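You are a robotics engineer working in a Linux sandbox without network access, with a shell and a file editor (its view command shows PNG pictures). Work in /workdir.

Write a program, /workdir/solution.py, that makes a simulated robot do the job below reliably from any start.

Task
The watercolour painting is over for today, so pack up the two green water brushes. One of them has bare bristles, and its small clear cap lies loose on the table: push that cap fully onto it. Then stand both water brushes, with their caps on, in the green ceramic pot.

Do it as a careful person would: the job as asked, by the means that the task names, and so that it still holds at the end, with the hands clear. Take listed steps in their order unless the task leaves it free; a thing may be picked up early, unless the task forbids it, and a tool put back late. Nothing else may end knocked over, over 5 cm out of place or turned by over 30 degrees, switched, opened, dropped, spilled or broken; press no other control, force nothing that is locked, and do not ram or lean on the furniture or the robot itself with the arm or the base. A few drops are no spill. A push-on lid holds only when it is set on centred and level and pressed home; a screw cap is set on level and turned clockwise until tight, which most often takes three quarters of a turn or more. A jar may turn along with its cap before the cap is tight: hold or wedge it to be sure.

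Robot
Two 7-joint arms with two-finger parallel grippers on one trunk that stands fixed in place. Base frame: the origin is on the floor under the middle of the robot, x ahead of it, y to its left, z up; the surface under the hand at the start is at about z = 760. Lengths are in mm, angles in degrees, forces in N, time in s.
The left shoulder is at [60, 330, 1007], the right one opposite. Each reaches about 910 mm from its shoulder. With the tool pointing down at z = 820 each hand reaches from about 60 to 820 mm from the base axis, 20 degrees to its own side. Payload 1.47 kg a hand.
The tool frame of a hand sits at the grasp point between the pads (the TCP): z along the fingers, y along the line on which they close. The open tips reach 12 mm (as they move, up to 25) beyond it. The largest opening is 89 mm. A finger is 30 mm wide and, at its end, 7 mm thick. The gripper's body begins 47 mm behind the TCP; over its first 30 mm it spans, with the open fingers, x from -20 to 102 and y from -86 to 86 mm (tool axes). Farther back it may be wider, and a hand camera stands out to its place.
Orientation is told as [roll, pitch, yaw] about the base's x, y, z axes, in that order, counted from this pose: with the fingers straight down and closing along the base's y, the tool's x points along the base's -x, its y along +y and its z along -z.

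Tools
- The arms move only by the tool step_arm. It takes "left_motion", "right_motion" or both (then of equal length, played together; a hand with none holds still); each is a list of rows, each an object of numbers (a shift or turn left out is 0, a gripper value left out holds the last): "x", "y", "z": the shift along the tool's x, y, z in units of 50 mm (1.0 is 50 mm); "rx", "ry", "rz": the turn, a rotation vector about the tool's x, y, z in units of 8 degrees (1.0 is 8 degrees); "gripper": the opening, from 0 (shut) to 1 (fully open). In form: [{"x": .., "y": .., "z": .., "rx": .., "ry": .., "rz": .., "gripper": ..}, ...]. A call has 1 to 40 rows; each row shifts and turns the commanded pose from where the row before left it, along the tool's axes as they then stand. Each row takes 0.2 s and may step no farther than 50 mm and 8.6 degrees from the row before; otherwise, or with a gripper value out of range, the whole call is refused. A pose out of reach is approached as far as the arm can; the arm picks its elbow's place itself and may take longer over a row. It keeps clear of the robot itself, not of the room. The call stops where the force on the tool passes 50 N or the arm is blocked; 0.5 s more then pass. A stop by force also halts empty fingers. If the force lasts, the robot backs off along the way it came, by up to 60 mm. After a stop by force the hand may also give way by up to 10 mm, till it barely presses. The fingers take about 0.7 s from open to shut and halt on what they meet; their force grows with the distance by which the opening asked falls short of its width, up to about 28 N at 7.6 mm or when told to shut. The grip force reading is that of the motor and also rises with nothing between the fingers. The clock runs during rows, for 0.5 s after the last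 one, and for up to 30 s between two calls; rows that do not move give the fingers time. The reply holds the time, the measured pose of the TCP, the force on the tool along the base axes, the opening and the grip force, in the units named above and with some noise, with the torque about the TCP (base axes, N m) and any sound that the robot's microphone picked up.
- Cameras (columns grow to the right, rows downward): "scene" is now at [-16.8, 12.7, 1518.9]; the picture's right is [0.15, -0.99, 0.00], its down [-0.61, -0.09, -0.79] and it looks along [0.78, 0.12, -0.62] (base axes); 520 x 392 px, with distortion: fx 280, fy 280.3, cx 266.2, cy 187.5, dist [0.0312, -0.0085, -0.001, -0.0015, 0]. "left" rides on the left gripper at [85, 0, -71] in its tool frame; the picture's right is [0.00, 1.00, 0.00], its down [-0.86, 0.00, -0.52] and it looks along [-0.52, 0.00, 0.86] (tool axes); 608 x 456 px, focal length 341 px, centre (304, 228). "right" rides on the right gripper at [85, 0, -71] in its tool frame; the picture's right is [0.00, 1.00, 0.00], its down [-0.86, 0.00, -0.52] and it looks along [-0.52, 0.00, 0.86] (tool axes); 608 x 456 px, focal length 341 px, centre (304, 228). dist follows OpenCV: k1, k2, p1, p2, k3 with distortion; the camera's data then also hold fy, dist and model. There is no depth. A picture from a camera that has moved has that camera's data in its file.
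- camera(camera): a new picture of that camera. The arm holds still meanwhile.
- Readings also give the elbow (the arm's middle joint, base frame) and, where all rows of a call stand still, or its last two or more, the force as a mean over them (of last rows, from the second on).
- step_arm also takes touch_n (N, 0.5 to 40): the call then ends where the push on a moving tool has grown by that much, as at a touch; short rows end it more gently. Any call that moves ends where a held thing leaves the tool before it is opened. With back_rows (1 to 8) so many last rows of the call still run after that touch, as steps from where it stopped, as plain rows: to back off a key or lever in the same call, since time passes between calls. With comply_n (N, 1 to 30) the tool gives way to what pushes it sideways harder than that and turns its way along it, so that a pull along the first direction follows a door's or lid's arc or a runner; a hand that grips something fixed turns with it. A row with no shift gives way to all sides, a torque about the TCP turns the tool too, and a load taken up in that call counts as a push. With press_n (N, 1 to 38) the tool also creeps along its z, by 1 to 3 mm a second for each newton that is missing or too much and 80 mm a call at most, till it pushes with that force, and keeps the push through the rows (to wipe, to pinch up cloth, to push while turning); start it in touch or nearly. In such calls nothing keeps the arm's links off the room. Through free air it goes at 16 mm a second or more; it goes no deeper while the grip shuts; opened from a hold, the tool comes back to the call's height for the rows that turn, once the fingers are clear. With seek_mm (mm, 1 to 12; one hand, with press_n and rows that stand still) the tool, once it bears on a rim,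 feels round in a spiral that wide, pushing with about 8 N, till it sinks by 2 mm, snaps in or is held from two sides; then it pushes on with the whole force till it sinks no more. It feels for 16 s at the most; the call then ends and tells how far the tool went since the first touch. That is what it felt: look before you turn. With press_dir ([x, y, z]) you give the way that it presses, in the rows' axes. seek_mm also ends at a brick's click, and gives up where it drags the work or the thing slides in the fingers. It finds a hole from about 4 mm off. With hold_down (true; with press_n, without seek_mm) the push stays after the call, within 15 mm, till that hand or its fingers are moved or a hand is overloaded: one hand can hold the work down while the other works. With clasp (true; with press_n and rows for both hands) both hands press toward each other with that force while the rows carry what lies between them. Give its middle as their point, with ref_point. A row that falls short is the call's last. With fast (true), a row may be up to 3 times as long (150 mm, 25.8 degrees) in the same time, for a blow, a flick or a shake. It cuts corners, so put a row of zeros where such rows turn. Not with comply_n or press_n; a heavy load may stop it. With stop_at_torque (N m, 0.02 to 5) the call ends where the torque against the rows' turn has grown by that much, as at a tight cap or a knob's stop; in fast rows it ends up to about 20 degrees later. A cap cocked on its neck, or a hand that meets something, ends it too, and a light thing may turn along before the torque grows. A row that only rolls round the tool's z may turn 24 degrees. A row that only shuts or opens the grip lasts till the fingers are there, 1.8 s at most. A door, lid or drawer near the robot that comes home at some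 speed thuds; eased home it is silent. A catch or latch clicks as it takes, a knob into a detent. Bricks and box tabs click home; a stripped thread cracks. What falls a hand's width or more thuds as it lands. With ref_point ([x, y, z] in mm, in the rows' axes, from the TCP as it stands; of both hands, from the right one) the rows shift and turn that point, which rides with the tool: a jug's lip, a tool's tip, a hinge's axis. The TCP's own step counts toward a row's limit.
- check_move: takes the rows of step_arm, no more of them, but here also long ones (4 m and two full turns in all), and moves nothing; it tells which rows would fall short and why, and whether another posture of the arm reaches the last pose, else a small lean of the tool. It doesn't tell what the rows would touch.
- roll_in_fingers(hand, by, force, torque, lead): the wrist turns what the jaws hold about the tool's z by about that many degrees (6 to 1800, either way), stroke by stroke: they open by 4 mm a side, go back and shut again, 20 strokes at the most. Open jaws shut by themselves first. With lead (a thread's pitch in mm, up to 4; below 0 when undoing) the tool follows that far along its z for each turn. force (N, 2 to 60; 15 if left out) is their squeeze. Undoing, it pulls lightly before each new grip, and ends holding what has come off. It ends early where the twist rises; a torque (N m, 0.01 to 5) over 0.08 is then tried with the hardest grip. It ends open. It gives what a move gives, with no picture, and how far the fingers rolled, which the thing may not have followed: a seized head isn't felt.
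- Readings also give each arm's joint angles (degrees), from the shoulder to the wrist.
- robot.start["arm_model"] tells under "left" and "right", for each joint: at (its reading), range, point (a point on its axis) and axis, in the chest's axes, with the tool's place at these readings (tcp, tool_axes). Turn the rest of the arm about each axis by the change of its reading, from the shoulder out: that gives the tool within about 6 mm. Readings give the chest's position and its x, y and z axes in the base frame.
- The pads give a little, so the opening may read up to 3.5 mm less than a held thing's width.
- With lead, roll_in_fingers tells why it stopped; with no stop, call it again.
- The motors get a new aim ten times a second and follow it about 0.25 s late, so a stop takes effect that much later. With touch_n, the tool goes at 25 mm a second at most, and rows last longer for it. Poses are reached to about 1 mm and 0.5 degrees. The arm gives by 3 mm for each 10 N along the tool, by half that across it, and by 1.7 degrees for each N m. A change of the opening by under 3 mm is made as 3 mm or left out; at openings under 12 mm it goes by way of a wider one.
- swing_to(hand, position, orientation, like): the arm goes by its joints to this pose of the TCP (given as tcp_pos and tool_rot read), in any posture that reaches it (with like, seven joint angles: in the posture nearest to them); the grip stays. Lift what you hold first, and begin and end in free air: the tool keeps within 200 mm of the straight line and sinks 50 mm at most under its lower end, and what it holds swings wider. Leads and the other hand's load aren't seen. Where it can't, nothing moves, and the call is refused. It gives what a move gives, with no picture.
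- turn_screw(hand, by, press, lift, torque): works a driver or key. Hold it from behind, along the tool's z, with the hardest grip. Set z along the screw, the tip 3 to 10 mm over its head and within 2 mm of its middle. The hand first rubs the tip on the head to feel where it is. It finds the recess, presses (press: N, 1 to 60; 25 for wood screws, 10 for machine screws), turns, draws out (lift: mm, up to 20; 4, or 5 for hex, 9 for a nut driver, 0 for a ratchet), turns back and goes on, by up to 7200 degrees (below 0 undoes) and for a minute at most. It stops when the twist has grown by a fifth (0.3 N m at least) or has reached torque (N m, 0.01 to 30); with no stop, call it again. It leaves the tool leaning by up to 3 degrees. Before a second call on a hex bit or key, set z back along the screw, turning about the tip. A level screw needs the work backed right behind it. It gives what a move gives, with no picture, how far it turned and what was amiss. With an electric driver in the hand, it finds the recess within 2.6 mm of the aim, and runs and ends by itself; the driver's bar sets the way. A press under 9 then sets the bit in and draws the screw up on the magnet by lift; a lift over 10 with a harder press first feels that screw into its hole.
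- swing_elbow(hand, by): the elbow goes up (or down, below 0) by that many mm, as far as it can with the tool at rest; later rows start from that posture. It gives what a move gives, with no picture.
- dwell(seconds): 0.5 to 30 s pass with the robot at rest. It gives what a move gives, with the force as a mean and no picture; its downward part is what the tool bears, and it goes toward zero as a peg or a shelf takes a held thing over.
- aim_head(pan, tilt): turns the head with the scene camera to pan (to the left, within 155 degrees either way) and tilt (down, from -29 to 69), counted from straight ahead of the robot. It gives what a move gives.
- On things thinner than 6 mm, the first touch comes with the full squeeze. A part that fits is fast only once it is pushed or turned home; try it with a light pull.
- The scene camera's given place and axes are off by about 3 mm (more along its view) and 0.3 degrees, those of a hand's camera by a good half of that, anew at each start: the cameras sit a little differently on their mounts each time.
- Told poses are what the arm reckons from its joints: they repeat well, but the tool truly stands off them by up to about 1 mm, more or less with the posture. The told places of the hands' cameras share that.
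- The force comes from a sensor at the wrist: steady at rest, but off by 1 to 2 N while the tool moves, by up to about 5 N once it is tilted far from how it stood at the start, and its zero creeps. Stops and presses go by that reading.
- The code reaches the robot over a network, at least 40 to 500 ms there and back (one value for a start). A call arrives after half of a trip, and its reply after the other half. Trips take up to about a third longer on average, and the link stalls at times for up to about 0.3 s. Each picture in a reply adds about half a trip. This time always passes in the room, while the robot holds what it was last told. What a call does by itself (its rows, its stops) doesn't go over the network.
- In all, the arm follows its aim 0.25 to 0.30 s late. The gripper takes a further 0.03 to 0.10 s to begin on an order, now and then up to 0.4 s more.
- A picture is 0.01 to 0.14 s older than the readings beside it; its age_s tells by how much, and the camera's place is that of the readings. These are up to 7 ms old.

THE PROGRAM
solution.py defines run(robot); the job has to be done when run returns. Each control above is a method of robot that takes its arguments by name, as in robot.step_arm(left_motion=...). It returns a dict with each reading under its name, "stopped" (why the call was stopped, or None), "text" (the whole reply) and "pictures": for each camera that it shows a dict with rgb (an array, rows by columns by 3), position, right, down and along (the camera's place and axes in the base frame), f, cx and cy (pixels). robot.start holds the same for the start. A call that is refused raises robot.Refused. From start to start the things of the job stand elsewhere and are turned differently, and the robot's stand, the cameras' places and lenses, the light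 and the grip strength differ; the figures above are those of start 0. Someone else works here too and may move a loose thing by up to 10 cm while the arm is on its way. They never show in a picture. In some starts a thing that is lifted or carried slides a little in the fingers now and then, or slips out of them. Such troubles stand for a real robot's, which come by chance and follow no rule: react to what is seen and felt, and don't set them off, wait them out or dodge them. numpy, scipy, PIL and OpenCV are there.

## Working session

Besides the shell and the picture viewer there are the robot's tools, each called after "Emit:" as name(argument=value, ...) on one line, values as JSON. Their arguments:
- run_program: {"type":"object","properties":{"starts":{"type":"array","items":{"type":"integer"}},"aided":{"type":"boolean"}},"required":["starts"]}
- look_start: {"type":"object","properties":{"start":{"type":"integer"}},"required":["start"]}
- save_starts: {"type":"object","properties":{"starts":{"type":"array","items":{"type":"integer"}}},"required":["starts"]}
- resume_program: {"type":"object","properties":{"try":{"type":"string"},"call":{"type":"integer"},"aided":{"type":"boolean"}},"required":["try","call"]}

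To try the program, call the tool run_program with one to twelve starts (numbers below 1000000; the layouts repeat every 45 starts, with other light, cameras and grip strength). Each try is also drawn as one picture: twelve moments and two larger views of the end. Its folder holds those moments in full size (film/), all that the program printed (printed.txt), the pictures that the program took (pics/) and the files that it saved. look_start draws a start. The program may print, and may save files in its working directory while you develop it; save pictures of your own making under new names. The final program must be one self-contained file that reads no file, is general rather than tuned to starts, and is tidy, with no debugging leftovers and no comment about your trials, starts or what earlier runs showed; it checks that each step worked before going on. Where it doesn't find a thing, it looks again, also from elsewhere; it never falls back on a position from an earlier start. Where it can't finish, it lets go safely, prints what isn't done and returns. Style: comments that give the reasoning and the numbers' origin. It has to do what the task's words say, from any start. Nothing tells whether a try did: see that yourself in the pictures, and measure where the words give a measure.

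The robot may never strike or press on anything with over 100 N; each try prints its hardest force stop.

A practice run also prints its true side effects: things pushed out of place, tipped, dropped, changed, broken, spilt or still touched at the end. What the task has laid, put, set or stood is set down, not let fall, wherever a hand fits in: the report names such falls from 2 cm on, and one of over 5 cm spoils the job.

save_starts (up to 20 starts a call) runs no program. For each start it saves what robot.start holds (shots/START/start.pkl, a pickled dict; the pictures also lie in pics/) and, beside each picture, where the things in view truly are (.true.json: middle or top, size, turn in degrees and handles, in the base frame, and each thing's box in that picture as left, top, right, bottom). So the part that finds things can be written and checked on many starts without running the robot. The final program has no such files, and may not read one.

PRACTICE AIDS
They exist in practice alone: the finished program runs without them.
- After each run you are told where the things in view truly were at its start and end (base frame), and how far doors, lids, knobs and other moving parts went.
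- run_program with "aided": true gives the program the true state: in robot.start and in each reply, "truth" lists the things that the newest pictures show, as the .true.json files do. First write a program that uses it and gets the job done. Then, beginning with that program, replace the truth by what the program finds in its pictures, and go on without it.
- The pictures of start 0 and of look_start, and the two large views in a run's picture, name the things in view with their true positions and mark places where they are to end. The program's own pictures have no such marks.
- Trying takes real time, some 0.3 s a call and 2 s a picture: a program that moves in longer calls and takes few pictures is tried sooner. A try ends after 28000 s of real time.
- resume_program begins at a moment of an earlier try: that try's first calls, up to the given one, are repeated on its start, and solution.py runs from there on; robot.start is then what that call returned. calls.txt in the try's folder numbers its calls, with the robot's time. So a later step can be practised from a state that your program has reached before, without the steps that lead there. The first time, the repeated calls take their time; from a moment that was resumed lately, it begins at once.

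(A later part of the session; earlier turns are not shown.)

```bash
cd /workdir; ls; wc -l src/*.py dev/*.py; cat src/10_core.py src/20_vision.py
```

```text
dev
list.py
pics
runs
shots
solution.py
src
start0
trace.txt
v.png
v2.png
v3.png
   172 src/10_core.py
   136 src/20_vision.py
   266 src/30_things.py
   136 src/40_hands.py
    96 src/45_scene.py
   300 src/50_job.py
   181 src/60_cap.py
   124 src/70_pot.py
    37 dev/cap1.py
    33 dev/capdata.py
    33 dev/capset.py
    62 dev/collect.py
   171 dev/core_old.py
    19 dev/data.py
     2 dev/ed.py
    83 dev/harness.py
    32 dev/kin0.py
     7 dev/lib.py
    89 dev/lib0.py
    16 dev/mont.py
    12 dev/moved.py
    13 dev/probe1.py
    35 dev/rig0.py
     7 dev/t1.py
    16 dev/t10.py
    15 dev/t11.py
    27 dev/t12.py
    23 dev/t13.py
    20 dev/t14.py
    21 dev/t15.py
    66 dev/t16.py
     4 dev/t2.py
    23 dev/t3.py
    36 dev/t4.py
     9 dev/t5.py
    29 dev/t6.py
     8 dev/t7.py
    11 dev/t8.py
     8 dev/t9.py
     5 dev/truecap.py
    31 dev/vis0.py
  2414 total
import copy
import itertools
from collections import namedtuple
from dataclasses import dataclass

import cv2
import numpy as np
from scipy.spatial import cKDTree
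from scipy.spatial.transform import Rotation

HANDS = ("left", "right")
SIDE = {"left": 1.0, "right": -1.0}
OTHER = {"left": "right", "right": "left"}
X, Y, Z = np.eye(3)
TABLE = 760.0  # height of the table top, from the robot's description


class Trouble(Exception):
    """A step did not work; the job is taken up again from a fresh look."""


class Missing(Exception):
    """Something was not found even by a full search; the job can't be finished."""


# ---------------------------------------------------------------- geometry

TOOL_DOWN = np.diag([-1.0, 1.0, -1.0])  # the pose that the robot calls [0, 0, 0]


def unit(v):
    return v / np.linalg.norm(v, axis=-1, keepdims=True)


def heading(degrees):
    """Level unit vector(s) at this angle from the base's x."""
    a = np.radians(degrees)
    return np.stack([np.cos(a), np.sin(a), np.zeros_like(a)], -1)


def bearing(v):
    return float(np.degrees(np.arctan2(v[1], v[0])))


def turn(axis, degrees):
    """Rotation matrix about a unit axis."""
    x, y, z = axis
    k = np.array([[0, -z, y], [z, 0, -x], [-y, x, 0]])
    a = np.radians(degrees)
    return np.eye(3) + np.sin(a) * k + (1 - np.cos(a)) * k @ k


def rotation_vector(matrix):
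    return Rotation.from_matrix(matrix).as_rotvec(degrees=True)


def axes(x, z):
    """Right-handed axes with this x, and z as near to the given one as can be."""
    x = unit(x)
    z = unit(z - x * (x @ z))
    return np.stack([x, np.cross(z, x), z], 1)


class Pose(namedtuple("Pose", "p R")):
    """Place and axes of a tool in the base frame."""

    def to_base(self, points):
        return self.p + np.asarray(points) @ self.R.T

    def to_tool(self, points):
        return (np.asarray(points) - self.p) @ self.R

    def shifted(self, by):
        return Pose(self.p + by, self.R)


class Rod(namedtuple("Rod", "start way")):
    """Axis of a brush (from its tail to its tip) or a cap (from its mouth inward)."""

    def at(self, s):
        return self.start + np.multiply.outer(s, self.way)

    def distance(self, points, length):
        """How far the points are from the first so many millimetres of the axis."""
        s = np.clip((points - self.start) @ self.way, 0, length)
        return np.linalg.norm(points - self.at(s), axis=-1)

    def in_tool(self, pose):
        return Rod(pose.to_tool(self.start), self.way @ pose.R)

    def in_base(self, pose):
        return Rod(pose.to_base(self.start), pose.R @ self.way)


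def pose_for(held, goal, pointing):
    """Tool pose that puts a held rod on the goal, the fingers pointing that way as near as can be."""
    R = axes(goal.way, pointing) @ axes(held.way, Z).T
    return Pose(goal.start - R @ held.start, R)


# -------------------------------------------------------------- kinematics

class Arm:
    """Kinematics from the robot's arm model, to choose postures before moving."""

    def __init__(self, start, hand):
        model = start["arm_model"][hand]
        chest = Pose(np.array(start["chest position"]), np.array(start["chest axes"]).T)
        self.at = np.array(model["at"])
        self.points = chest.to_base(model["point"])
        self.axes = unit(np.array(model["axis"]) @ chest.R.T)
        self.tool = Pose(chest.to_base(model["tcp"]), chest.R @ np.array(model["tool_axes"]).T)
        # Plans keep 12 degrees from every stop, and the elbow 28 from straight,
        # so that short straight moves from a planned posture still succeed.
        self.low, self.high = (np.array(model["range"]) + [12, -12]).T
        self.low[3] = 28

    def forward(self, q):
        """Tool pose, joint points and joint axes at these angles."""
        R, t, points, axes_now = np.eye(3), np.zeros(3), [], []
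        for point, axis, angle in zip(self.points, self.axes, q - self.at):
            points.append(R @ point + t)
            axes_now.append(R @ axis)
            step = turn(axis, angle)
            t, R = t + R @ (point - step @ point), R @ step
        return Pose(R @ self.tool.p + t, R @ self.tool.R), np.array(points), np.array(axes_now)

    def solve(self, goal, q):
        """Joint angles near q that reach the goal (damped least squares), or None."""
        q = np.clip(q, self.low, self.high)
        for _ in range(30):
            pose, points, axes_now = self.forward(q)
            # 200 mm weigh as much as one radian.
            error = np.r_[(goal.p - pose.p) / 200, np.radians(rotation_vector(goal.R @ pose.R.T))]
            if np.linalg.norm(error) < 2e-3:
                return q
            jacobian = np.vstack([np.cross(axes_now, pose.p - points).T / 200, axes_now.T])
            for _ in range(2):
                step = jacobian.T @ np.linalg.solve(jacobian @ jacobian.T + 1e-3 * np.eye(6), error)
                jacobian[:, ((q <= self.low) & (step < 0)) | ((q >= self.high) & (step > 0))] = 0
            step *= 0.5 / max(0.5, np.abs(step).max())
            q = np.clip(q + np.degrees(step), self.low, self.high)
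        return None

    def skeleton(self, q):
        """Points along the links, from the shoulder to the back of the gripper."""
        pose, points, _ = self.forward(q)
        nodes = np.vstack([points[[1, 3, 5, 6]], pose.to_base([0, 0, -170])])
        return np.linspace(nodes[:-1], nodes[1:], 6).reshape(-1, 3)

    def strain(self, q, other):
        """Low with the elbow up and half bent, the wrist not in line and the last joint off its stops.

        Links are up to 130 mm thick, so the other arm's skeleton counts from 200 mm on.
        """
        apart = np.inf if other is None else np.linalg.norm(self.skeleton(q)[:, None] - other, axis=-1).min()
        return ((q[2] / 60) ** 2 + (q[4] / 90) ** 2 + (q[6] / 150) ** 6 + 2 * np.exp(-(q[5] / 18) ** 2)
                + np.exp((28 - q[3]) / 12) + np.exp((q[3] - 160) / 8) + 3 * (q[5] < 0) + np.exp((190 - apart) / 12))

    def posture(self, poses, other=None):
        """(strain, angles at the first pose) of the best way through these poses; infinite if none."""
        options = []
        for wrist in ((0, 60, -100), (0, 60, 0), (0, 60, 100), (70, 50, 0), (-70, 50, 0)):
            path = [np.array([0, 30, 0, 95, *wrist], float)]
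            for pose in poses:
                q = self.solve(pose, path[-1])
                if q is None or (len(path) > 1 and np.abs(q - path[-1]).max() > 70):
                    break
                path.append(q)
            else:
                options.append((max(self.strain(q, other) for q in path[1:]), path[1]))
        return min(options, key=lambda option: option[0], default=(np.inf, None))


# ----------------------------------------------------------------- pictures

# The hand camera in its tool frame, from the robot's description.
EYE = np.array([85.0, 0.0, -70.0])
LENS = np.array([[0, 1, 0], [-0.856, 0, -0.517], [-0.517, 0, 0.856]]).T  # right, down, along
FINGER_ROW = 272  # open fingers reach up to about this row of the picture


def sample(image, pixels):
    flat = pixels.reshape(-1, pixels.shape[-2], 2).astype(np.float32)
    values = cv2.remap(image, flat, None, cv2.INTER_LINEAR)
    return values.reshape(pixels.shape[:-1] + image.shape[2:])


def best_fit(score, spread, first=1500):
    """Numbers near zero with the highest score, and that score.

    Each round draws its trials round the best of the round before
    (the cross-entropy method); the first round covers the whole spread.
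    """
    random = np.random.default_rng(0)
    spread = np.array(spread, float)
    trials = random.uniform(-spread, spread, (first, len(spread)))
    trials[0] = 0
    for _ in range(9):
        values = score(trials)
        elite = trials[np.argsort(-values)[:16]]
        covariance = np.cov(elite.T) + np.diag((spread / 300) ** 2)
        drawn = random.multivariate_normal(np.zeros(len(spread)), covariance, 288)
        trials = np.vstack([elite, np.tile(elite, (18, 1)) + 0.6 * drawn])
    return elite[0], float(values.max())


class View:
    """A hand camera's picture with its geometry; mount is the camera's error in the tool frame."""

    def __init__(self, picture, mount):
        self.rgb = np.asarray(picture["rgb"])
        # The blur evens out grain and the differing sharpness of the cameras.
        self.soft = cv2.GaussianBlur(self.rgb.astype(np.float32), (0, 0), 0.8)
        self.line_maps = {}
        self.R = np.stack([picture[k] for k in ("right", "down", "along")], 1).astype(float)
        R = self.R @ LENS.T
        self.tool = Pose(np.array(picture["position"]) - R @ EYE, R)
        self.eye = self.tool.to_base(EYE + mount)
        self.f = float(picture["f"])
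        # OpenCV counts from the middle of the first pixel, the robot from its corner.
        self.centre = np.array([picture["cx"], picture["cy"]]) - 0.5

    def within(self, pose):
        """The same picture, told in the frame of a tool."""
        view = copy.copy(self)
        view.eye, view.R = pose.to_tool(self.eye), pose.R.T @ self.R
        return view

    def project(self, points):
        d = (points - self.eye) @ self.R
        return self.centre + self.f * d[..., :2] / np.maximum(d[..., 2:], 1.0)

    def colours(self, points):
        return sample(self.soft, self.project(points))

    def lines(self, width):
        """Above 0 on thin pale lines of about this half width in pixels, below 0 on dark ones."""
        width = round(width * 4) / 4
        if width not in self.line_maps:
            blue = self.rgb[..., 2].astype(np.float32)
            fine, coarse = (cv2.GaussianBlur(blue, (0, 0), k * width) for k in (1, 2.5))
            self.line_maps[width] = fine - coarse
        return self.line_maps[width]

    def pixel(self, point):
        """Millimetres that a pixel covers at this point."""
        return float((point - self.eye) @ self.R[:, 2]) / self.f

    def shows(self, points, last_row=FINGER_ROW):
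        column, row = np.moveaxis(self.project(points), -1, 0)
        return (column > 2) & (column < self.rgb.shape[1] - 3) & (row > 2) & (row < last_row)

    def onto_level(self, pixels, z):
        d = (np.asarray(pixels, float) - self.centre) / self.f
        rays = np.concatenate([d, np.ones_like(d[..., :1])], -1) @ self.R.T
        return self.eye + rays * (z - self.eye[2]) / rays[..., 2:]


def mount_error(views):
    """How far a camera sits off its told place, from the outline of its open fingertips.

    The fingers stay black while the table passes behind them, so the brightest
    value of each pixel over several pictures gives a clean outline.
    """
    view = views[0].within(views[0].tool)
    brightest = np.max([v.soft.max(2) for v in views], 0)
    # Four edges of a fully open pad: two ends of each, and the way out of the pad.
    edges = np.array([[(15.2, 47, 11.2), (15.2, 50.5, 11.2), (0, 0, 1)],
                      [(15.2, 51.4, 10), (15.2, 51.4, 4), (0, 1, 0)],
                      [(12, 44.4, 10.7), (-12, 44.4, 10.7), (0, -0.7, 0.7)],
                      [(-13.8, 44.4, 8), (-13.8, 44.4, -9), (0, -1, 0)]])
    edges = np.vstack([edges, edges * [1, -1, 1]])
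    points = np.linspace(edges[:, 0], edges[:, 1], 6).reshape(-1, 3)
    out = 0.6 * np.tile(edges[:, 2], (6, 1))

    def score(errors):
        outer, inner = (sample(brightest, view.project(points + k * out - errors[:, None])) for k in (1, -1))
        return np.tanh((outer - inner) / 100).mean(1)

    return best_fit(score, [5, 5, 5])[0]


def relief(a, b):
    """Points of the table and of what stands on it, from two pictures taken side by side.

    Both are redrawn on the table's plane, a pixel to the millimetre; there a thing
    of height h is offset between them by base * h / (height of the cameras - h).
    """
    base = np.linalg.norm((b.eye - a.eye)[:2])
    along = unit((b.eye - a.eye) * [1, 1, 0])
    across = np.cross(along, Z)
    width = a.rgb.shape[1]
    corners = a.onto_level([(0, 0), (width, 0), (0, FINGER_ROW), (width, FINGER_ROW)], TABLE)
    u, w = corners @ along, corners @ across
    grid = (np.arange(u.min() - 64, u.max())[None, :, None] * along
            + np.arange(w.min(), w.max())[:, None, None] * across + TABLE * Z)
    matcher = cv2.StereoSGBM_create(-16, 80, 5, P1=600, P2=3000, disp12MaxDiff=1, uniquenessRatio=12,
                                    speckleWindowSize=80, speckleRange=1, mode=cv2.STEREO_SGBM_MODE_HH4)
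    offset = matcher.compute(*(sample(v.rgb, v.project(grid)) for v in (a, b))).astype(np.float32) / 16
    # Matching fattens near things by half its window; erosion takes that back, and specks too.
    offset = np.where(offset < -16, np.nan, cv2.erode(np.where(offset < -16, 99, offset), np.ones((3, 3))))
    grid, offset = grid[::2, ::2], offset[::2, ::2]
    points = grid + (a.eye - grid) * (offset / (base + offset))[..., None]
    # Near the edge of either picture the true match may lie outside it.
    inside = a.shows(grid - 4 * along) & b.shows(grid + 4 * along) & b.shows(grid - 24 * along)
    points = points[inside & np.isfinite(offset)]
    return points[b.shows(points)]
```

```bash
cd /workdir; cat src/30_things.py
```

```text
# ------------------------------------------------------------------- things

# Sizes measured in close pictures. Along a brush, s counts from its tail:
# mint barrel, brown collar with two beige bands, spigot, black nib, bristles.
BRUSH_OUTLINE = np.array([(0, 4.3), (55, 8.2), (72, 9.2), (80, 8.2), (84, 6.5), (115, 6.5), (117, 4.8),
                          (123, 4.8), (124, 3.5), (130, 2.7), (131, 2.0), (141, 2.0), (148, 0.4)]).T
BARREL_END, BANDS, SEAT, BRUSH_LENGTH = 93.0, (99.0, 109.0), 116.0, 148.0
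CAP_OUTLINE = np.array([(0, 6.5), (38, 4.5)]).T
CAP_LENGTH, RING_RADIUS = 38.0, 5.8  # a frosted ring lines its mouth
POT_INNER, POT_OUTER, POT_FLOOR, POT_RIM = 37.0, 41.5, TABLE + 7, TABLE + 100


def lying_brush(tail, direction):
    """It rests on its tail and its belly, so the tip points 3 degrees up."""
    return Rod(np.r_[tail[:2], TABLE + 4.4], unit(heading(direction) + 0.052 * Z))


def lying_cap(mouth, direction):
    return Rod(np.r_[mouth[:2], TABLE + 6.5], unit(heading(direction) - 0.052 * Z))


def mint(colours):
    """Green over red: about 50 on a barrel, 25 on the pot, below 0 on wood."""
    red, green, blue = np.moveaxis(colours, -1, 0)
    return green - red - np.maximum(blue - green, 0)


def around(view, rods, s, aside, toward=0.0):
    """Points at s along each of many rods, aside of its axis and toward the camera."""
    s, aside, toward = (k.reshape(1, -1, 1) for k in np.broadcast_arrays(s, aside, toward))
    start, way = (np.reshape(k, (-1, 1, 3)) for k in rods)
    across = unit(np.cross(way, view.eye - start))
    return start + s * way + aside * across + toward * np.cross(across, way)


def probe(view, rods, *where):
    return view.colours(around(view, rods, *where))


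def across_outline(view, rods, outline, s, gap):
    """Colour just inside the outline less colour just outside it, on both sides."""
    sides, radius = np.array([[-1], [1]]), np.interp(s, *outline)
    return probe(view, rods, s, sides * (radius - gap)) - probe(view, rods, s, sides * (radius + gap))


def half_round(view, rods, s, radius):
    """Colours on the near side of the rods, once across at each s."""
    angles = np.radians([[-35], [-12], [12], [35]])
    colours = probe(view, rods, s, radius * np.sin(angles), radius * np.cos(angles))
    return colours.reshape(len(colours), len(angles), -1, 3)


def brush_likeness(view, rods, gap):
    """About 0.7 where the rods lie on a brush in full view, 0.2 or less elsewhere."""
    barrel = mint(across_outline(view, rods, BRUSH_OUTLINE, np.arange(4, 92, 5), gap + 0.6))
    head = across_outline(view, rods, BRUSH_OUTLINE, np.r_[95:115:3, 119, 121, 126, 128, 135, 139], gap)
    ends = mint(half_round(view, rods, [BARREL_END - gap, BARREL_END + gap], 6.5)).mean(1)
    tail = mint(probe(view, rods, [1 + gap, -1 - gap], 0))
    band = half_round(view, rods, np.add.outer([0, -3.2, 3.2], BANDS).ravel(), 6.5).mean((1, 3))
    return (0.35 * np.tanh(barrel / 40).mean(1)
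            + 0.25 * np.tanh(np.linalg.norm(head, axis=-1) / 90).mean(1)
            + 0.12 * np.tanh((ends[:, 0] - ends[:, 1]) / 50)
            + 0.08 * np.tanh((tail[:, 0] - tail[:, 1]) / 50)
            + 0.20 * np.tanh((band[:, :2] - np.maximum(band[:, 2:4], band[:, 4:])) / 50).mean(1))


def ring_likeness(view, rods, gap):
    """Near 1 where a thin pale line runs all round the mouths of the rods."""
    angles = np.radians(np.arange(7.5, 360, 15))
    points = around(view, rods, 0.0, RING_RADIUS * np.sin(angles), RING_RADIUS * np.cos(angles))
    lines = view.lines(max(0.8, 0.6 / view.pixel(points[0, 0])))
    return np.tanh(sample(lines, view.project(points)) / 8).mean(1)


def cap_likeness(view, rods, gap):
    """The ring, and a body that is greyer and more glinting than the table beside it."""
    s = np.arange(5, 36, 3)
    radius = np.interp(s, *CAP_OUTLINE)
    step = across_outline(view, rods, CAP_OUTLINE, s, gap + 0.6)
    tint = np.tanh((step[..., 2] - step[..., 0]) / 10).mean(1)
    lines = view.lines(0.8)
    inside, beside = (np.tanh(np.abs(sample(lines, view.project(around(view, rods, s, aside)))) / 6).mean(1)
                      for aside in (radius * np.linspace(-1, 1, 7)[:, None],
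                                    (radius + 2 * gap + 1) * np.array([[-1], [1]])))
    return 0.5 * ring_likeness(view, rods, gap) + 0.25 * tint + 0.4 * (inside - beside)


def fit_rod(likeness, views, guess, pivot, shifts=(), swings=(), first=1500):
    """The rod near the guess that looks most like the thing in these pictures, and its score.

    The rod's point at s = pivot may move by up to each of the shifts,
    and its direction may change by up to each of the swings.
    """
    basis = np.array([np.r_[k, 0, 0, 0] for k in shifts] + [np.r_[0, 0, 0, k] for k in swings])
    gaps = [max(0.7, 1.3 * view.pixel(guess.at(pivot))) for view in views]

    def rods(trials):
        change = trials @ basis
        way = unit(guess.way + change[..., 3:])
        return Rod(guess.at(pivot) + change[..., :3] - pivot * way, way)

    def score(trials):
        return np.mean([likeness(view, rods(trials), gap) for view, gap in zip(views, gaps)], 0)

    best, value = best_fit(score, np.ones(len(basis)), first)
    return rods(best), value


def fit_lying(likeness, views, guess, pivot, shift, swing):
    side = np.cross(Z, guess.way)
    return fit_rod(likeness, views, guess, pivot, (shift * X, shift * Y), (swing * side,))


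def find_brushes(view):
    """Brushes that lie on the table, each with its score: long mint blobs that fit the model."""
    red, green, blue = np.moveaxis(view.soft + 8, -1, 0)
    mask = (green > 1.2 * red) & (green > 0.97 * blue) & (green < 1.4 * blue) & (green > 45)
    mask = cv2.morphologyEx(mask.astype(np.uint8), cv2.MORPH_CLOSE, np.ones((3, 3)))
    count, labels, stats, _ = cv2.connectedComponentsWithStats(mask)
    found = []
    for label in np.flatnonzero(stats[1:, cv2.CC_STAT_AREA] > 200) + 1:
        points = view.onto_level(np.argwhere(labels == label)[:, ::-1], TABLE + 8)
        middle = points.mean(0)
        _, spread, directions = np.linalg.svd(points - middle, full_matrices=False)
        length, width = spread[:2] * np.sqrt(12 / len(points))  # of a bar with this spread
        if 55 < length < 115 and 9 < width < 30:
            # The barrel's centroid lies 51 mm from the tail; either end may be the tail.
            guesses = [lying_brush(middle - 51 * way, bearing(way)) for way in (directions[0], -directions[0])]
            rod, score = max((fit_lying(brush_likeness, [view], g, 51, 12, 0.1) for g in guesses), key=lambda f: f[1])
            if score > 0.35:
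                found.append((rod, score))
    return found


def find_caps(pair, points, brushes):
    """Places where a loose cap may lie, each with its score.

    Clear plastic shows too little in one picture to be told from paint and drawings,
    so it must also stand a few millimetres proud, with bare table round it.
    """
    corner = points[:, :2].min(0) - 60
    column, row = ((points[:, :2] - corner) / 2).round().astype(int).T
    height = points[:, 2] - np.median(points[np.abs(points[:, 2] - TABLE) < 6, 2])
    proud, flat, seen = (np.zeros((row.max() + 30, column.max() + 30), np.float32) for _ in range(3))
    on_brush = np.any([rod.distance(points, 155) < 12 for rod in brushes] + [height > np.inf], 0)
    proud[row, column] = np.clip(height / 3 - 0.3, 0, 1) * (height < 15) * ~on_brush
    flat[row, column] = np.maximum(np.clip(2 - np.abs(height) / 2, 0, 1), on_brush)
    seen[row, column] = 1
    proud, flat = (cv2.blur(k, (3, 3)) / np.maximum(cv2.blur(seen, (3, 3)), 0.4) for k in (proud, flat))

    def stands_proud(rods):
        def mean(raster, s, aside):
            across = np.cross(Z, rods.way)[:, None] * np.reshape(aside, (-1, 1))
            places = rods.start[:, None] + rods.way[:, None] * np.reshape(s, (-1, 1)) + across
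            return sample(raster, (places[..., :2] - corner) / 2).mean(1)
        oval = heading(np.arange(0, 360, 20.0))
        return mean(proud, np.arange(0, 38, 4), 0) + mean(flat, 19 + 34 * oval[:, 0], 18 * oval[:, 1]) - 1

    def score(view, rods, gap):
        return np.mean([cap_likeness(v, rods, gap) for v in pair], 0)

    mouths = np.c_[np.argwhere(cv2.dilate(proud, np.ones((3, 3))) > 0.4)[:, ::-1] * 2 + corner]
    mouths = np.c_[mouths, np.full(len(mouths), TABLE + 6.5)]
    found = []
    for direction in range(0, 360, 12):
        rods = Rod(mouths, np.tile(lying_cap(Z, direction).way, (len(mouths), 1)))
        values = stands_proud(rods)
        rods = Rod(*(k[values > 0.15] for k in rods))
        if len(rods.start):
            values = values[values > 0.15] / 2 + score(None, rods, 1.0)
            found += [(Rod(rods.start[i], rods.way[i]), values[i]) for i in np.argsort(-values)[:40]]
    best = []
    for rod, value in sorted(found, key=lambda f: -f[1]):
        if all(np.linalg.norm(rod.at(19) - other.at(19)) > 20 for other, _ in best):
            best.append((rod, value))
    return best[:4]


def ring_on_brush(view, rod):
    """How pale a brush is at its seat: 1 or more under a cap's ring, about 0 when bare.

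    Counted in the blue channel, from the brown of the collar (0) to the beige of its bands (1).
    """
    s = np.arange(95, 118.6, 0.5)
    # The second darkest of four probes across: glints and the background don't count.
    blue = np.sort(half_round(view, rod, s, 6.3)[0, ..., 2], 0)[1]
    brown, beige = blue[s < 113].min(), blue[s < 112].max()
    return float((blue[s > 114].max() - brown) / max(beige - brown, 10))


def pot_likeness(view, centres, gap):
    """Mean over the rim: a green ring, paler than the inside and unlike what lies beyond."""
    round_ = heading(np.arange(0, 360, 10.0))
    middle = (POT_INNER + POT_OUTER) / 2
    inner, rim, outer = (view.colours(centres[:, None] + r * round_)
                         for r in (POT_INNER - gap - 1, middle, POT_OUTER + gap + 1))
    greenish = np.clip(mint(rim) / (rim[..., 1] + 10) / 0.12, -1, 1)
    paler = np.tanh((rim - inner).mean(-1) / 25)
    unlike = np.tanh(np.linalg.norm(rim - outer, axis=-1) / 50)
    return (np.minimum(greenish, paler) * 0.7 + np.minimum(greenish, unlike) * 0.3).mean(1)


def find_pot(view, near=None):
    """Middle of the pot's rim and its score, from the whole picture or within 130 mm of a point."""
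    if near is None:
        pixels = np.mgrid[10:view.rgb.shape[1]:3, 10:view.rgb.shape[0]:3].reshape(2, -1).T
        centres = view.onto_level(pixels, POT_RIM)
    else:
        centres = near + np.mgrid[-130:131:3, -130:131:3, 0:1].reshape(3, -1).T
    # Only places with green on most of the rim need the full test.
    rim = view.colours(centres[:, None] + 39 * heading(np.arange(0, 360, 45.0)))
    centres = centres[np.argsort(-np.clip(mint(rim), 0, 10).sum(1))[:2500]]
    gap = view.pixel(centres[0])
    rough = centres[np.argmax(pot_likeness(view, centres, gap))]
    shift, score = best_fit(lambda t: pot_likeness(view, rough + t @ [X, Y], gap), [4, 4], 200)
    return rough + shift @ [X, Y], score


@dataclass(frozen=True, eq=False)
class Kind:
    """What the job needs to know of a cap, a bare brush or a capped one."""
    name: str
    outline: np.ndarray
    lying: object  # its rod when it lies on the table
    likeness: object
    least: float  # the likeness from which a close picture is taken to show it
    holds: tuple  # places s for the middle of the pads; the first is the one to work with
    facing: int  # 1 if the hand's camera is then on the side of growing s
    lean: float  # degrees that the working grip may lean along the thing
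    roll: float  # and round it

    @property
    def length(self):
        return self.outline[0, -1]

    def radius(self, s):
        """The greatest under pads that are centred at s."""
        return np.interp(s + np.linspace(-15, 15, 7), *self.outline).max()


# The cap is held with its mouth 1 mm inside the pads' edge, so that its widest part bears
# and nothing stands in the brush's way. The bare brush is held on its belly, where the push
# wedges it tighter. A capped brush is held by its cap, the only part that stays above
# the pot's rim. Each time the camera is on the side where the work is.
CAP = Kind("cap", CAP_OUTLINE, lying_cap, cap_likeness, 0.6, (14, 10, 6, 2, 19, 24, 29), -1, 0, 0)
BARE = Kind("bare brush", BRUSH_OUTLINE, lying_brush, brush_likeness, 0.4, (66, 52, 38, 100), 1, 8, 7)
CAPPED = Kind("capped brush", np.c_[BRUSH_OUTLINE[:, :5], CAP_OUTLINE + [[SEAT], [0]]],
              lying_brush, brush_likeness, 0.4, (128, 100, 66, 52, 38), -1, 16, 14)


@dataclass(eq=False)
class Thing:
    kind: Kind
    rod: Rod  # in the base frame; in the tool's while it is held
    seen_closely: bool = False

    def middle(self):
        return self.rod.at(self.kind.length / 2)

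    def surface(self):
        s = np.arange(0, self.kind.length + 1, 3.0)
        frame = axes(self.rod.way, np.cross(self.rod.way, [1, 2, 3]))
        ring = heading(np.arange(0, 360, 45.0))[:, :2] @ frame[:, 1:].T
        return (self.rod.at(s)[:, None] + np.interp(s, *self.kind.outline)[:, None, None] * ring).reshape(-1, 3)
```

```bash
cd /workdir; cat src/40_hands.py src/45_scene.py
```

```text
# -------------------------------------------------------------------- hands

PAD_HALF, PAD_THICK, PAD_TIP = 15.0, 7.0, 25.0  # half width; thickness; reach of nearly shut tips
WIDE_OPEN = 89.0


def hand_boxes(opening):
    """One half of a gripper as boxes (x, x, y, y, z, z) in the tool frame; the pad comes first."""
    w = opening / 2
    return np.array([(-PAD_HALF, PAD_HALF, w, w + PAD_THICK, -13, PAD_TIP),
                     (-8, 8, w, w + 13, -17, 18),  # the pad's backing
                     (-8, 8, w, w + 38, -32, -13), (-8, 8, 0, 66 + w / 2, -60, -30),  # links
                     (-20, 30, 0, 52, -160, -47), (-55, -20, 0, 15, -120, -80),  # body
                     (30, 80, 0, 10, -125, -85), (76, 104, 0, 15, -97, -63),  # camera on its stalk
                     (-45, 45, 0, 45, -330, -120)]).reshape(-1, 3, 2)  # wrist


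def box_corners(boxes):
    corners = np.array([corner for box in boxes for corner in itertools.product(*box)])
    return np.vstack([corners, corners * [1, -1, 1]])


def clearance(pose, opening, points, limit=60.0):
    """Least distance from the gripper to the points, up to the limit."""
    local = pose.to_tool(points)
    local[:, 1] = np.abs(local[:, 1])
    local = local[np.all((local > np.array([-55, 0, -330]) - limit) & (local < np.array([104, 90, 25]) + limit), 1)]
    low, high = np.moveaxis(hand_boxes(opening), -1, 0)
    gaps = np.maximum(np.maximum(low - local[:, None], local[:, None] - high), 0)
    return float(np.sqrt((gaps ** 2).sum(-1).min(initial=limit ** 2)))


def lowest(pose, opening):
    return float(pose.to_base(box_corners(hand_boxes(opening)))[:, 2].min())


def between(a, b, step=45.0):
    """Poses on the straight way from a to b, within the limits of a row (50 mm, 8.6 degrees)."""
    twist = rotation_vector(a.R.T @ b.R)
    count = max(1, int(np.ceil(max(np.linalg.norm(b.p - a.p) / step, np.linalg.norm(twist) / 8))))
    return [Pose(a.p + k * (b.p - a.p), a.R @ Rotation.from_rotvec(k * twist, degrees=True).as_matrix())
            for k in np.arange(1, count + 1) / count]


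def through(poses, step=45.0):
    return [pose for a, b in zip(poses, poses[1:]) for pose in between(a, b, step)]


def rows_along(poses):
    """The rows of step_arm that lead from the first of the poses through the others."""
    return [dict(zip(("x", "y", "z", "rx", "ry", "rz"),
                     map(float, np.r_[a.to_tool(b.p) / 50, rotation_vector(a.R.T @ b.R) / 8])))
            for a, b in zip(poses, poses[1:])]


def viewpoint(point, direction, slant, distance):
    """Tool pose whose camera sees the point from that direction, slant degrees off the vertical.

    The line of sight lies 18 degrees off the tool's z, which puts the point
    in the middle of the part of the picture that the fingers leave free.
    """
    side = heading(direction)
    R = turn(np.cross(side, Z), 18 - slant) @ axes(side, -Z)
    return Pose(point - R @ (EYE + distance * turn(Y, -18) @ Z), R)


class Rig:
    """The robot with its latest readings."""

    def __init__(self, robot):
        self.robot = robot
        self.state = dict(robot.start)
        self.arms = {hand: Arm(robot.start, hand) for hand in HANDS}
        self.mounts = {hand: np.zeros(3) for hand in HANDS}

    def call(self, tool, **arguments):
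        try:
            reply = getattr(self.robot, tool)(**arguments)
        except self.robot.Refused as refusal:
            raise Trouble(f"{tool} was refused: {refusal}") from None
        self.state.update(reply)
        return reply

    def read(self, hand, name):
        return np.array(self.state[f"{hand}_{name}"], float)

    def pose(self, hand):
        R = Rotation.from_euler("xyz", self.read(hand, "tool_rot"), degrees=True).as_matrix()
        return Pose(self.read(hand, "tcp_pos"), R @ TOOL_DOWN)

    def width(self, hand):
        return float(self.read(hand, "gripper_width"))

    def mean_force(self, hand):
        self.call("dwell", seconds=0.5)
        return self.read(hand, "wrist_force")

    def look(self, hand):
        return View(self.call("camera", camera=hand)["pictures"][hand], self.mounts[hand])

    def grip(self, hand, opening):
        self.call("step_arm", **{hand + "_motion": [{"gripper": opening / WIDE_OPEN}]})
        return self.width(hand)

    def move(self, hand, *goals, step=45.0, **options):
        """Straight through the goals; tells why it was stopped, if it was."""
        now = self.pose(hand)
        # A last row that stands still lets the arm settle before it is read.
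        rows = rows_along([now] + through([now, *goals], step)) + [{}]
        for first in range(0, len(rows), 40):
            stopped = self.call("step_arm", **{hand + "_motion": rows[first:first + 40]}, **options)["stopped"]
            if stopped:
                return stopped
        return None

    def is_at(self, hand, goal, within):
        """Within so many millimetres, and as many degrees."""
        now = self.pose(hand)
        return max(np.linalg.norm(now.p - goal.p), np.linalg.norm(rotation_vector(now.R.T @ goal.R))) < within

    def settle(self, hand, *goals, within=0.8):
        """Go through the goals, and make good what the arm falls short of the last."""
        for way in (goals, goals[-1:], goals[-1:]):
            stopped = self.move(hand, *way)
            if stopped:
                raise Trouble(f"the {hand} arm was stopped: {stopped}")
            if self.is_at(hand, goals[-1], within):
                return
        if not self.is_at(hand, goals[-1], 3 * within):
            raise Trouble(f"the {hand} arm did not get where it should")

    def swing(self, hand, goal, joints):
        angles = Rotation.from_matrix(goal.R @ TOOL_DOWN).as_euler("xyz", degrees=True)
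        self.call("swing_to", hand=hand, position=goal.p.tolist(), orientation=angles.tolist(), like=joints.tolist())


# -------------------------------------------------------------------- scene

def thinned(points, step):
    return np.unique(np.round(points / step), axis=0) * step


class Scene:
    """What has been seen on the table."""

    def __init__(self):
        self.clutter = np.zeros((0, 3))  # points on things that are not the job's
        self.felt = np.zeros((0, 3))  # points where a finger met something unseen
        self.wood = np.zeros((0, 3))  # points of bare table
        self.pot = None  # the middle of its rim
        self.lying = []
        self.standing = []

    def absorb(self, pair, closely):
        """Take in two pictures from side by side; gives their relief."""
        points = relief(*pair)
        level = np.abs(points[:, 2] - TABLE) < 5
        red, _, blue = pair[0].colours(points[::4, None])[:, 0].T
        self.wood = thinned(np.vstack([self.wood, points[::4][level[::4] & (red > 1.08 * blue)]]), 10)
        # Under 7 mm a height can't be told from noise. What is seen from above
        # is taken to be solid down to the table.
        columns = np.vstack([thinned(points, 3) - down * Z for down in range(0, 200, 18)])
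        self.clutter = thinned(np.vstack([self.clutter, columns[columns[:, 2] > TABLE + 7]]), 3)

        pot, score = max(map(find_pot, pair), key=lambda found: found[1])
        if score > 0.6:
            self.pot = pot
        found = sorted(((*brush, view) for view in pair for brush in find_brushes(view)), key=lambda f: f[1])
        for rod, _, view in found:
            self.note_brush(rod, view, closely)
        self.forget_own()
        return points

    def note_brush(self, rod, view, closely):
        """A brush replaces the one known at its place, or else the one that was seen longest ago."""
        if any(other.rod.distance(rod.at(50), BRUSH_LENGTH) < 25 for other in self.standing):
            return
        same = [b for b in self.brushes() if b.rod.distance(rod.at([20, 80]), BRUSH_LENGTH).max() < 12]
        whole = view.shows(rod.at([0, 125])).all()
        if same and (not whole or same[0].seen_closely and not closely):
            return
        kind = CAPPED if ring_on_brush(view, rod) > 0.8 else BARE
        self.lying = [t for t in self.lying if t not in same] + [Thing(kind, rod, closely and whole)]
        if len(self.brushes()) + len(self.standing) > 2:
            self.lying.remove(self.brushes()[0])

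    def forget_own(self):
        """The job's own things are known by their shapes, and leave no clutter behind when they go."""
        keep = np.ones(len(self.clutter), bool)
        flat = self.clutter * [1, 1, 0]
        for thing in self.lying:
            shadow = Rod(thing.rod.start * [1, 1, 0], thing.rod.way * [1, 1, 0])
            keep &= shadow.distance(flat, thing.kind.length + 6) > 15
        if self.pot is not None:
            keep &= np.linalg.norm(flat - self.pot * [1, 1, 0], axis=1) > POT_OUTER + 25
        self.clutter = self.clutter[keep]

    def brushes(self):
        return [thing for thing in self.lying if thing.kind is not CAP]

    def points(self, near, reach, but=None):
        """All obstacles within that reach of a place."""
        parts = [self.clutter, self.felt] + [t.surface() for t in self.lying + self.standing if t is not but]
        if self.pot is not None:
            rim = np.vstack([r * heading(np.arange(0, 360, 8.0)) for r in (POT_INNER, POT_OUTER)])
            parts += [self.pot + rim - down * Z for down in range(0, 100, 10)]
        points = np.vstack(parts)
        return points[np.linalg.norm((points - near)[:, :2], axis=1) < reach]


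def room(pose, opening, load, points):
    """Least distance from a gripper and what it holds to the points and to the table."""
    gaps = [clearance(pose, opening, points), lowest(pose, opening) - TABLE]
    if load:
        rod = load.rod.in_base(pose)
        gaps += [rod.distance(points, load.kind.length).min(initial=99) - 8,
                 rod.at([0, load.kind.length])[:, 2].min() - 8 - TABLE]
    return min(gaps)


def first_reachable(arm, options, other=None, tries=150):
    """Of (cost, poses, ...) options the one with the least cost and strain together, or None."""
    best, least = None, np.inf
    for option in sorted(options, key=lambda option: option[0])[:tries]:
        if option[0] >= least:
            break
        strain = arm.posture(option[1], other)[0]
        if strain < 3 and option[0] + strain < least:
            best, least = option, option[0] + strain
    return best
```

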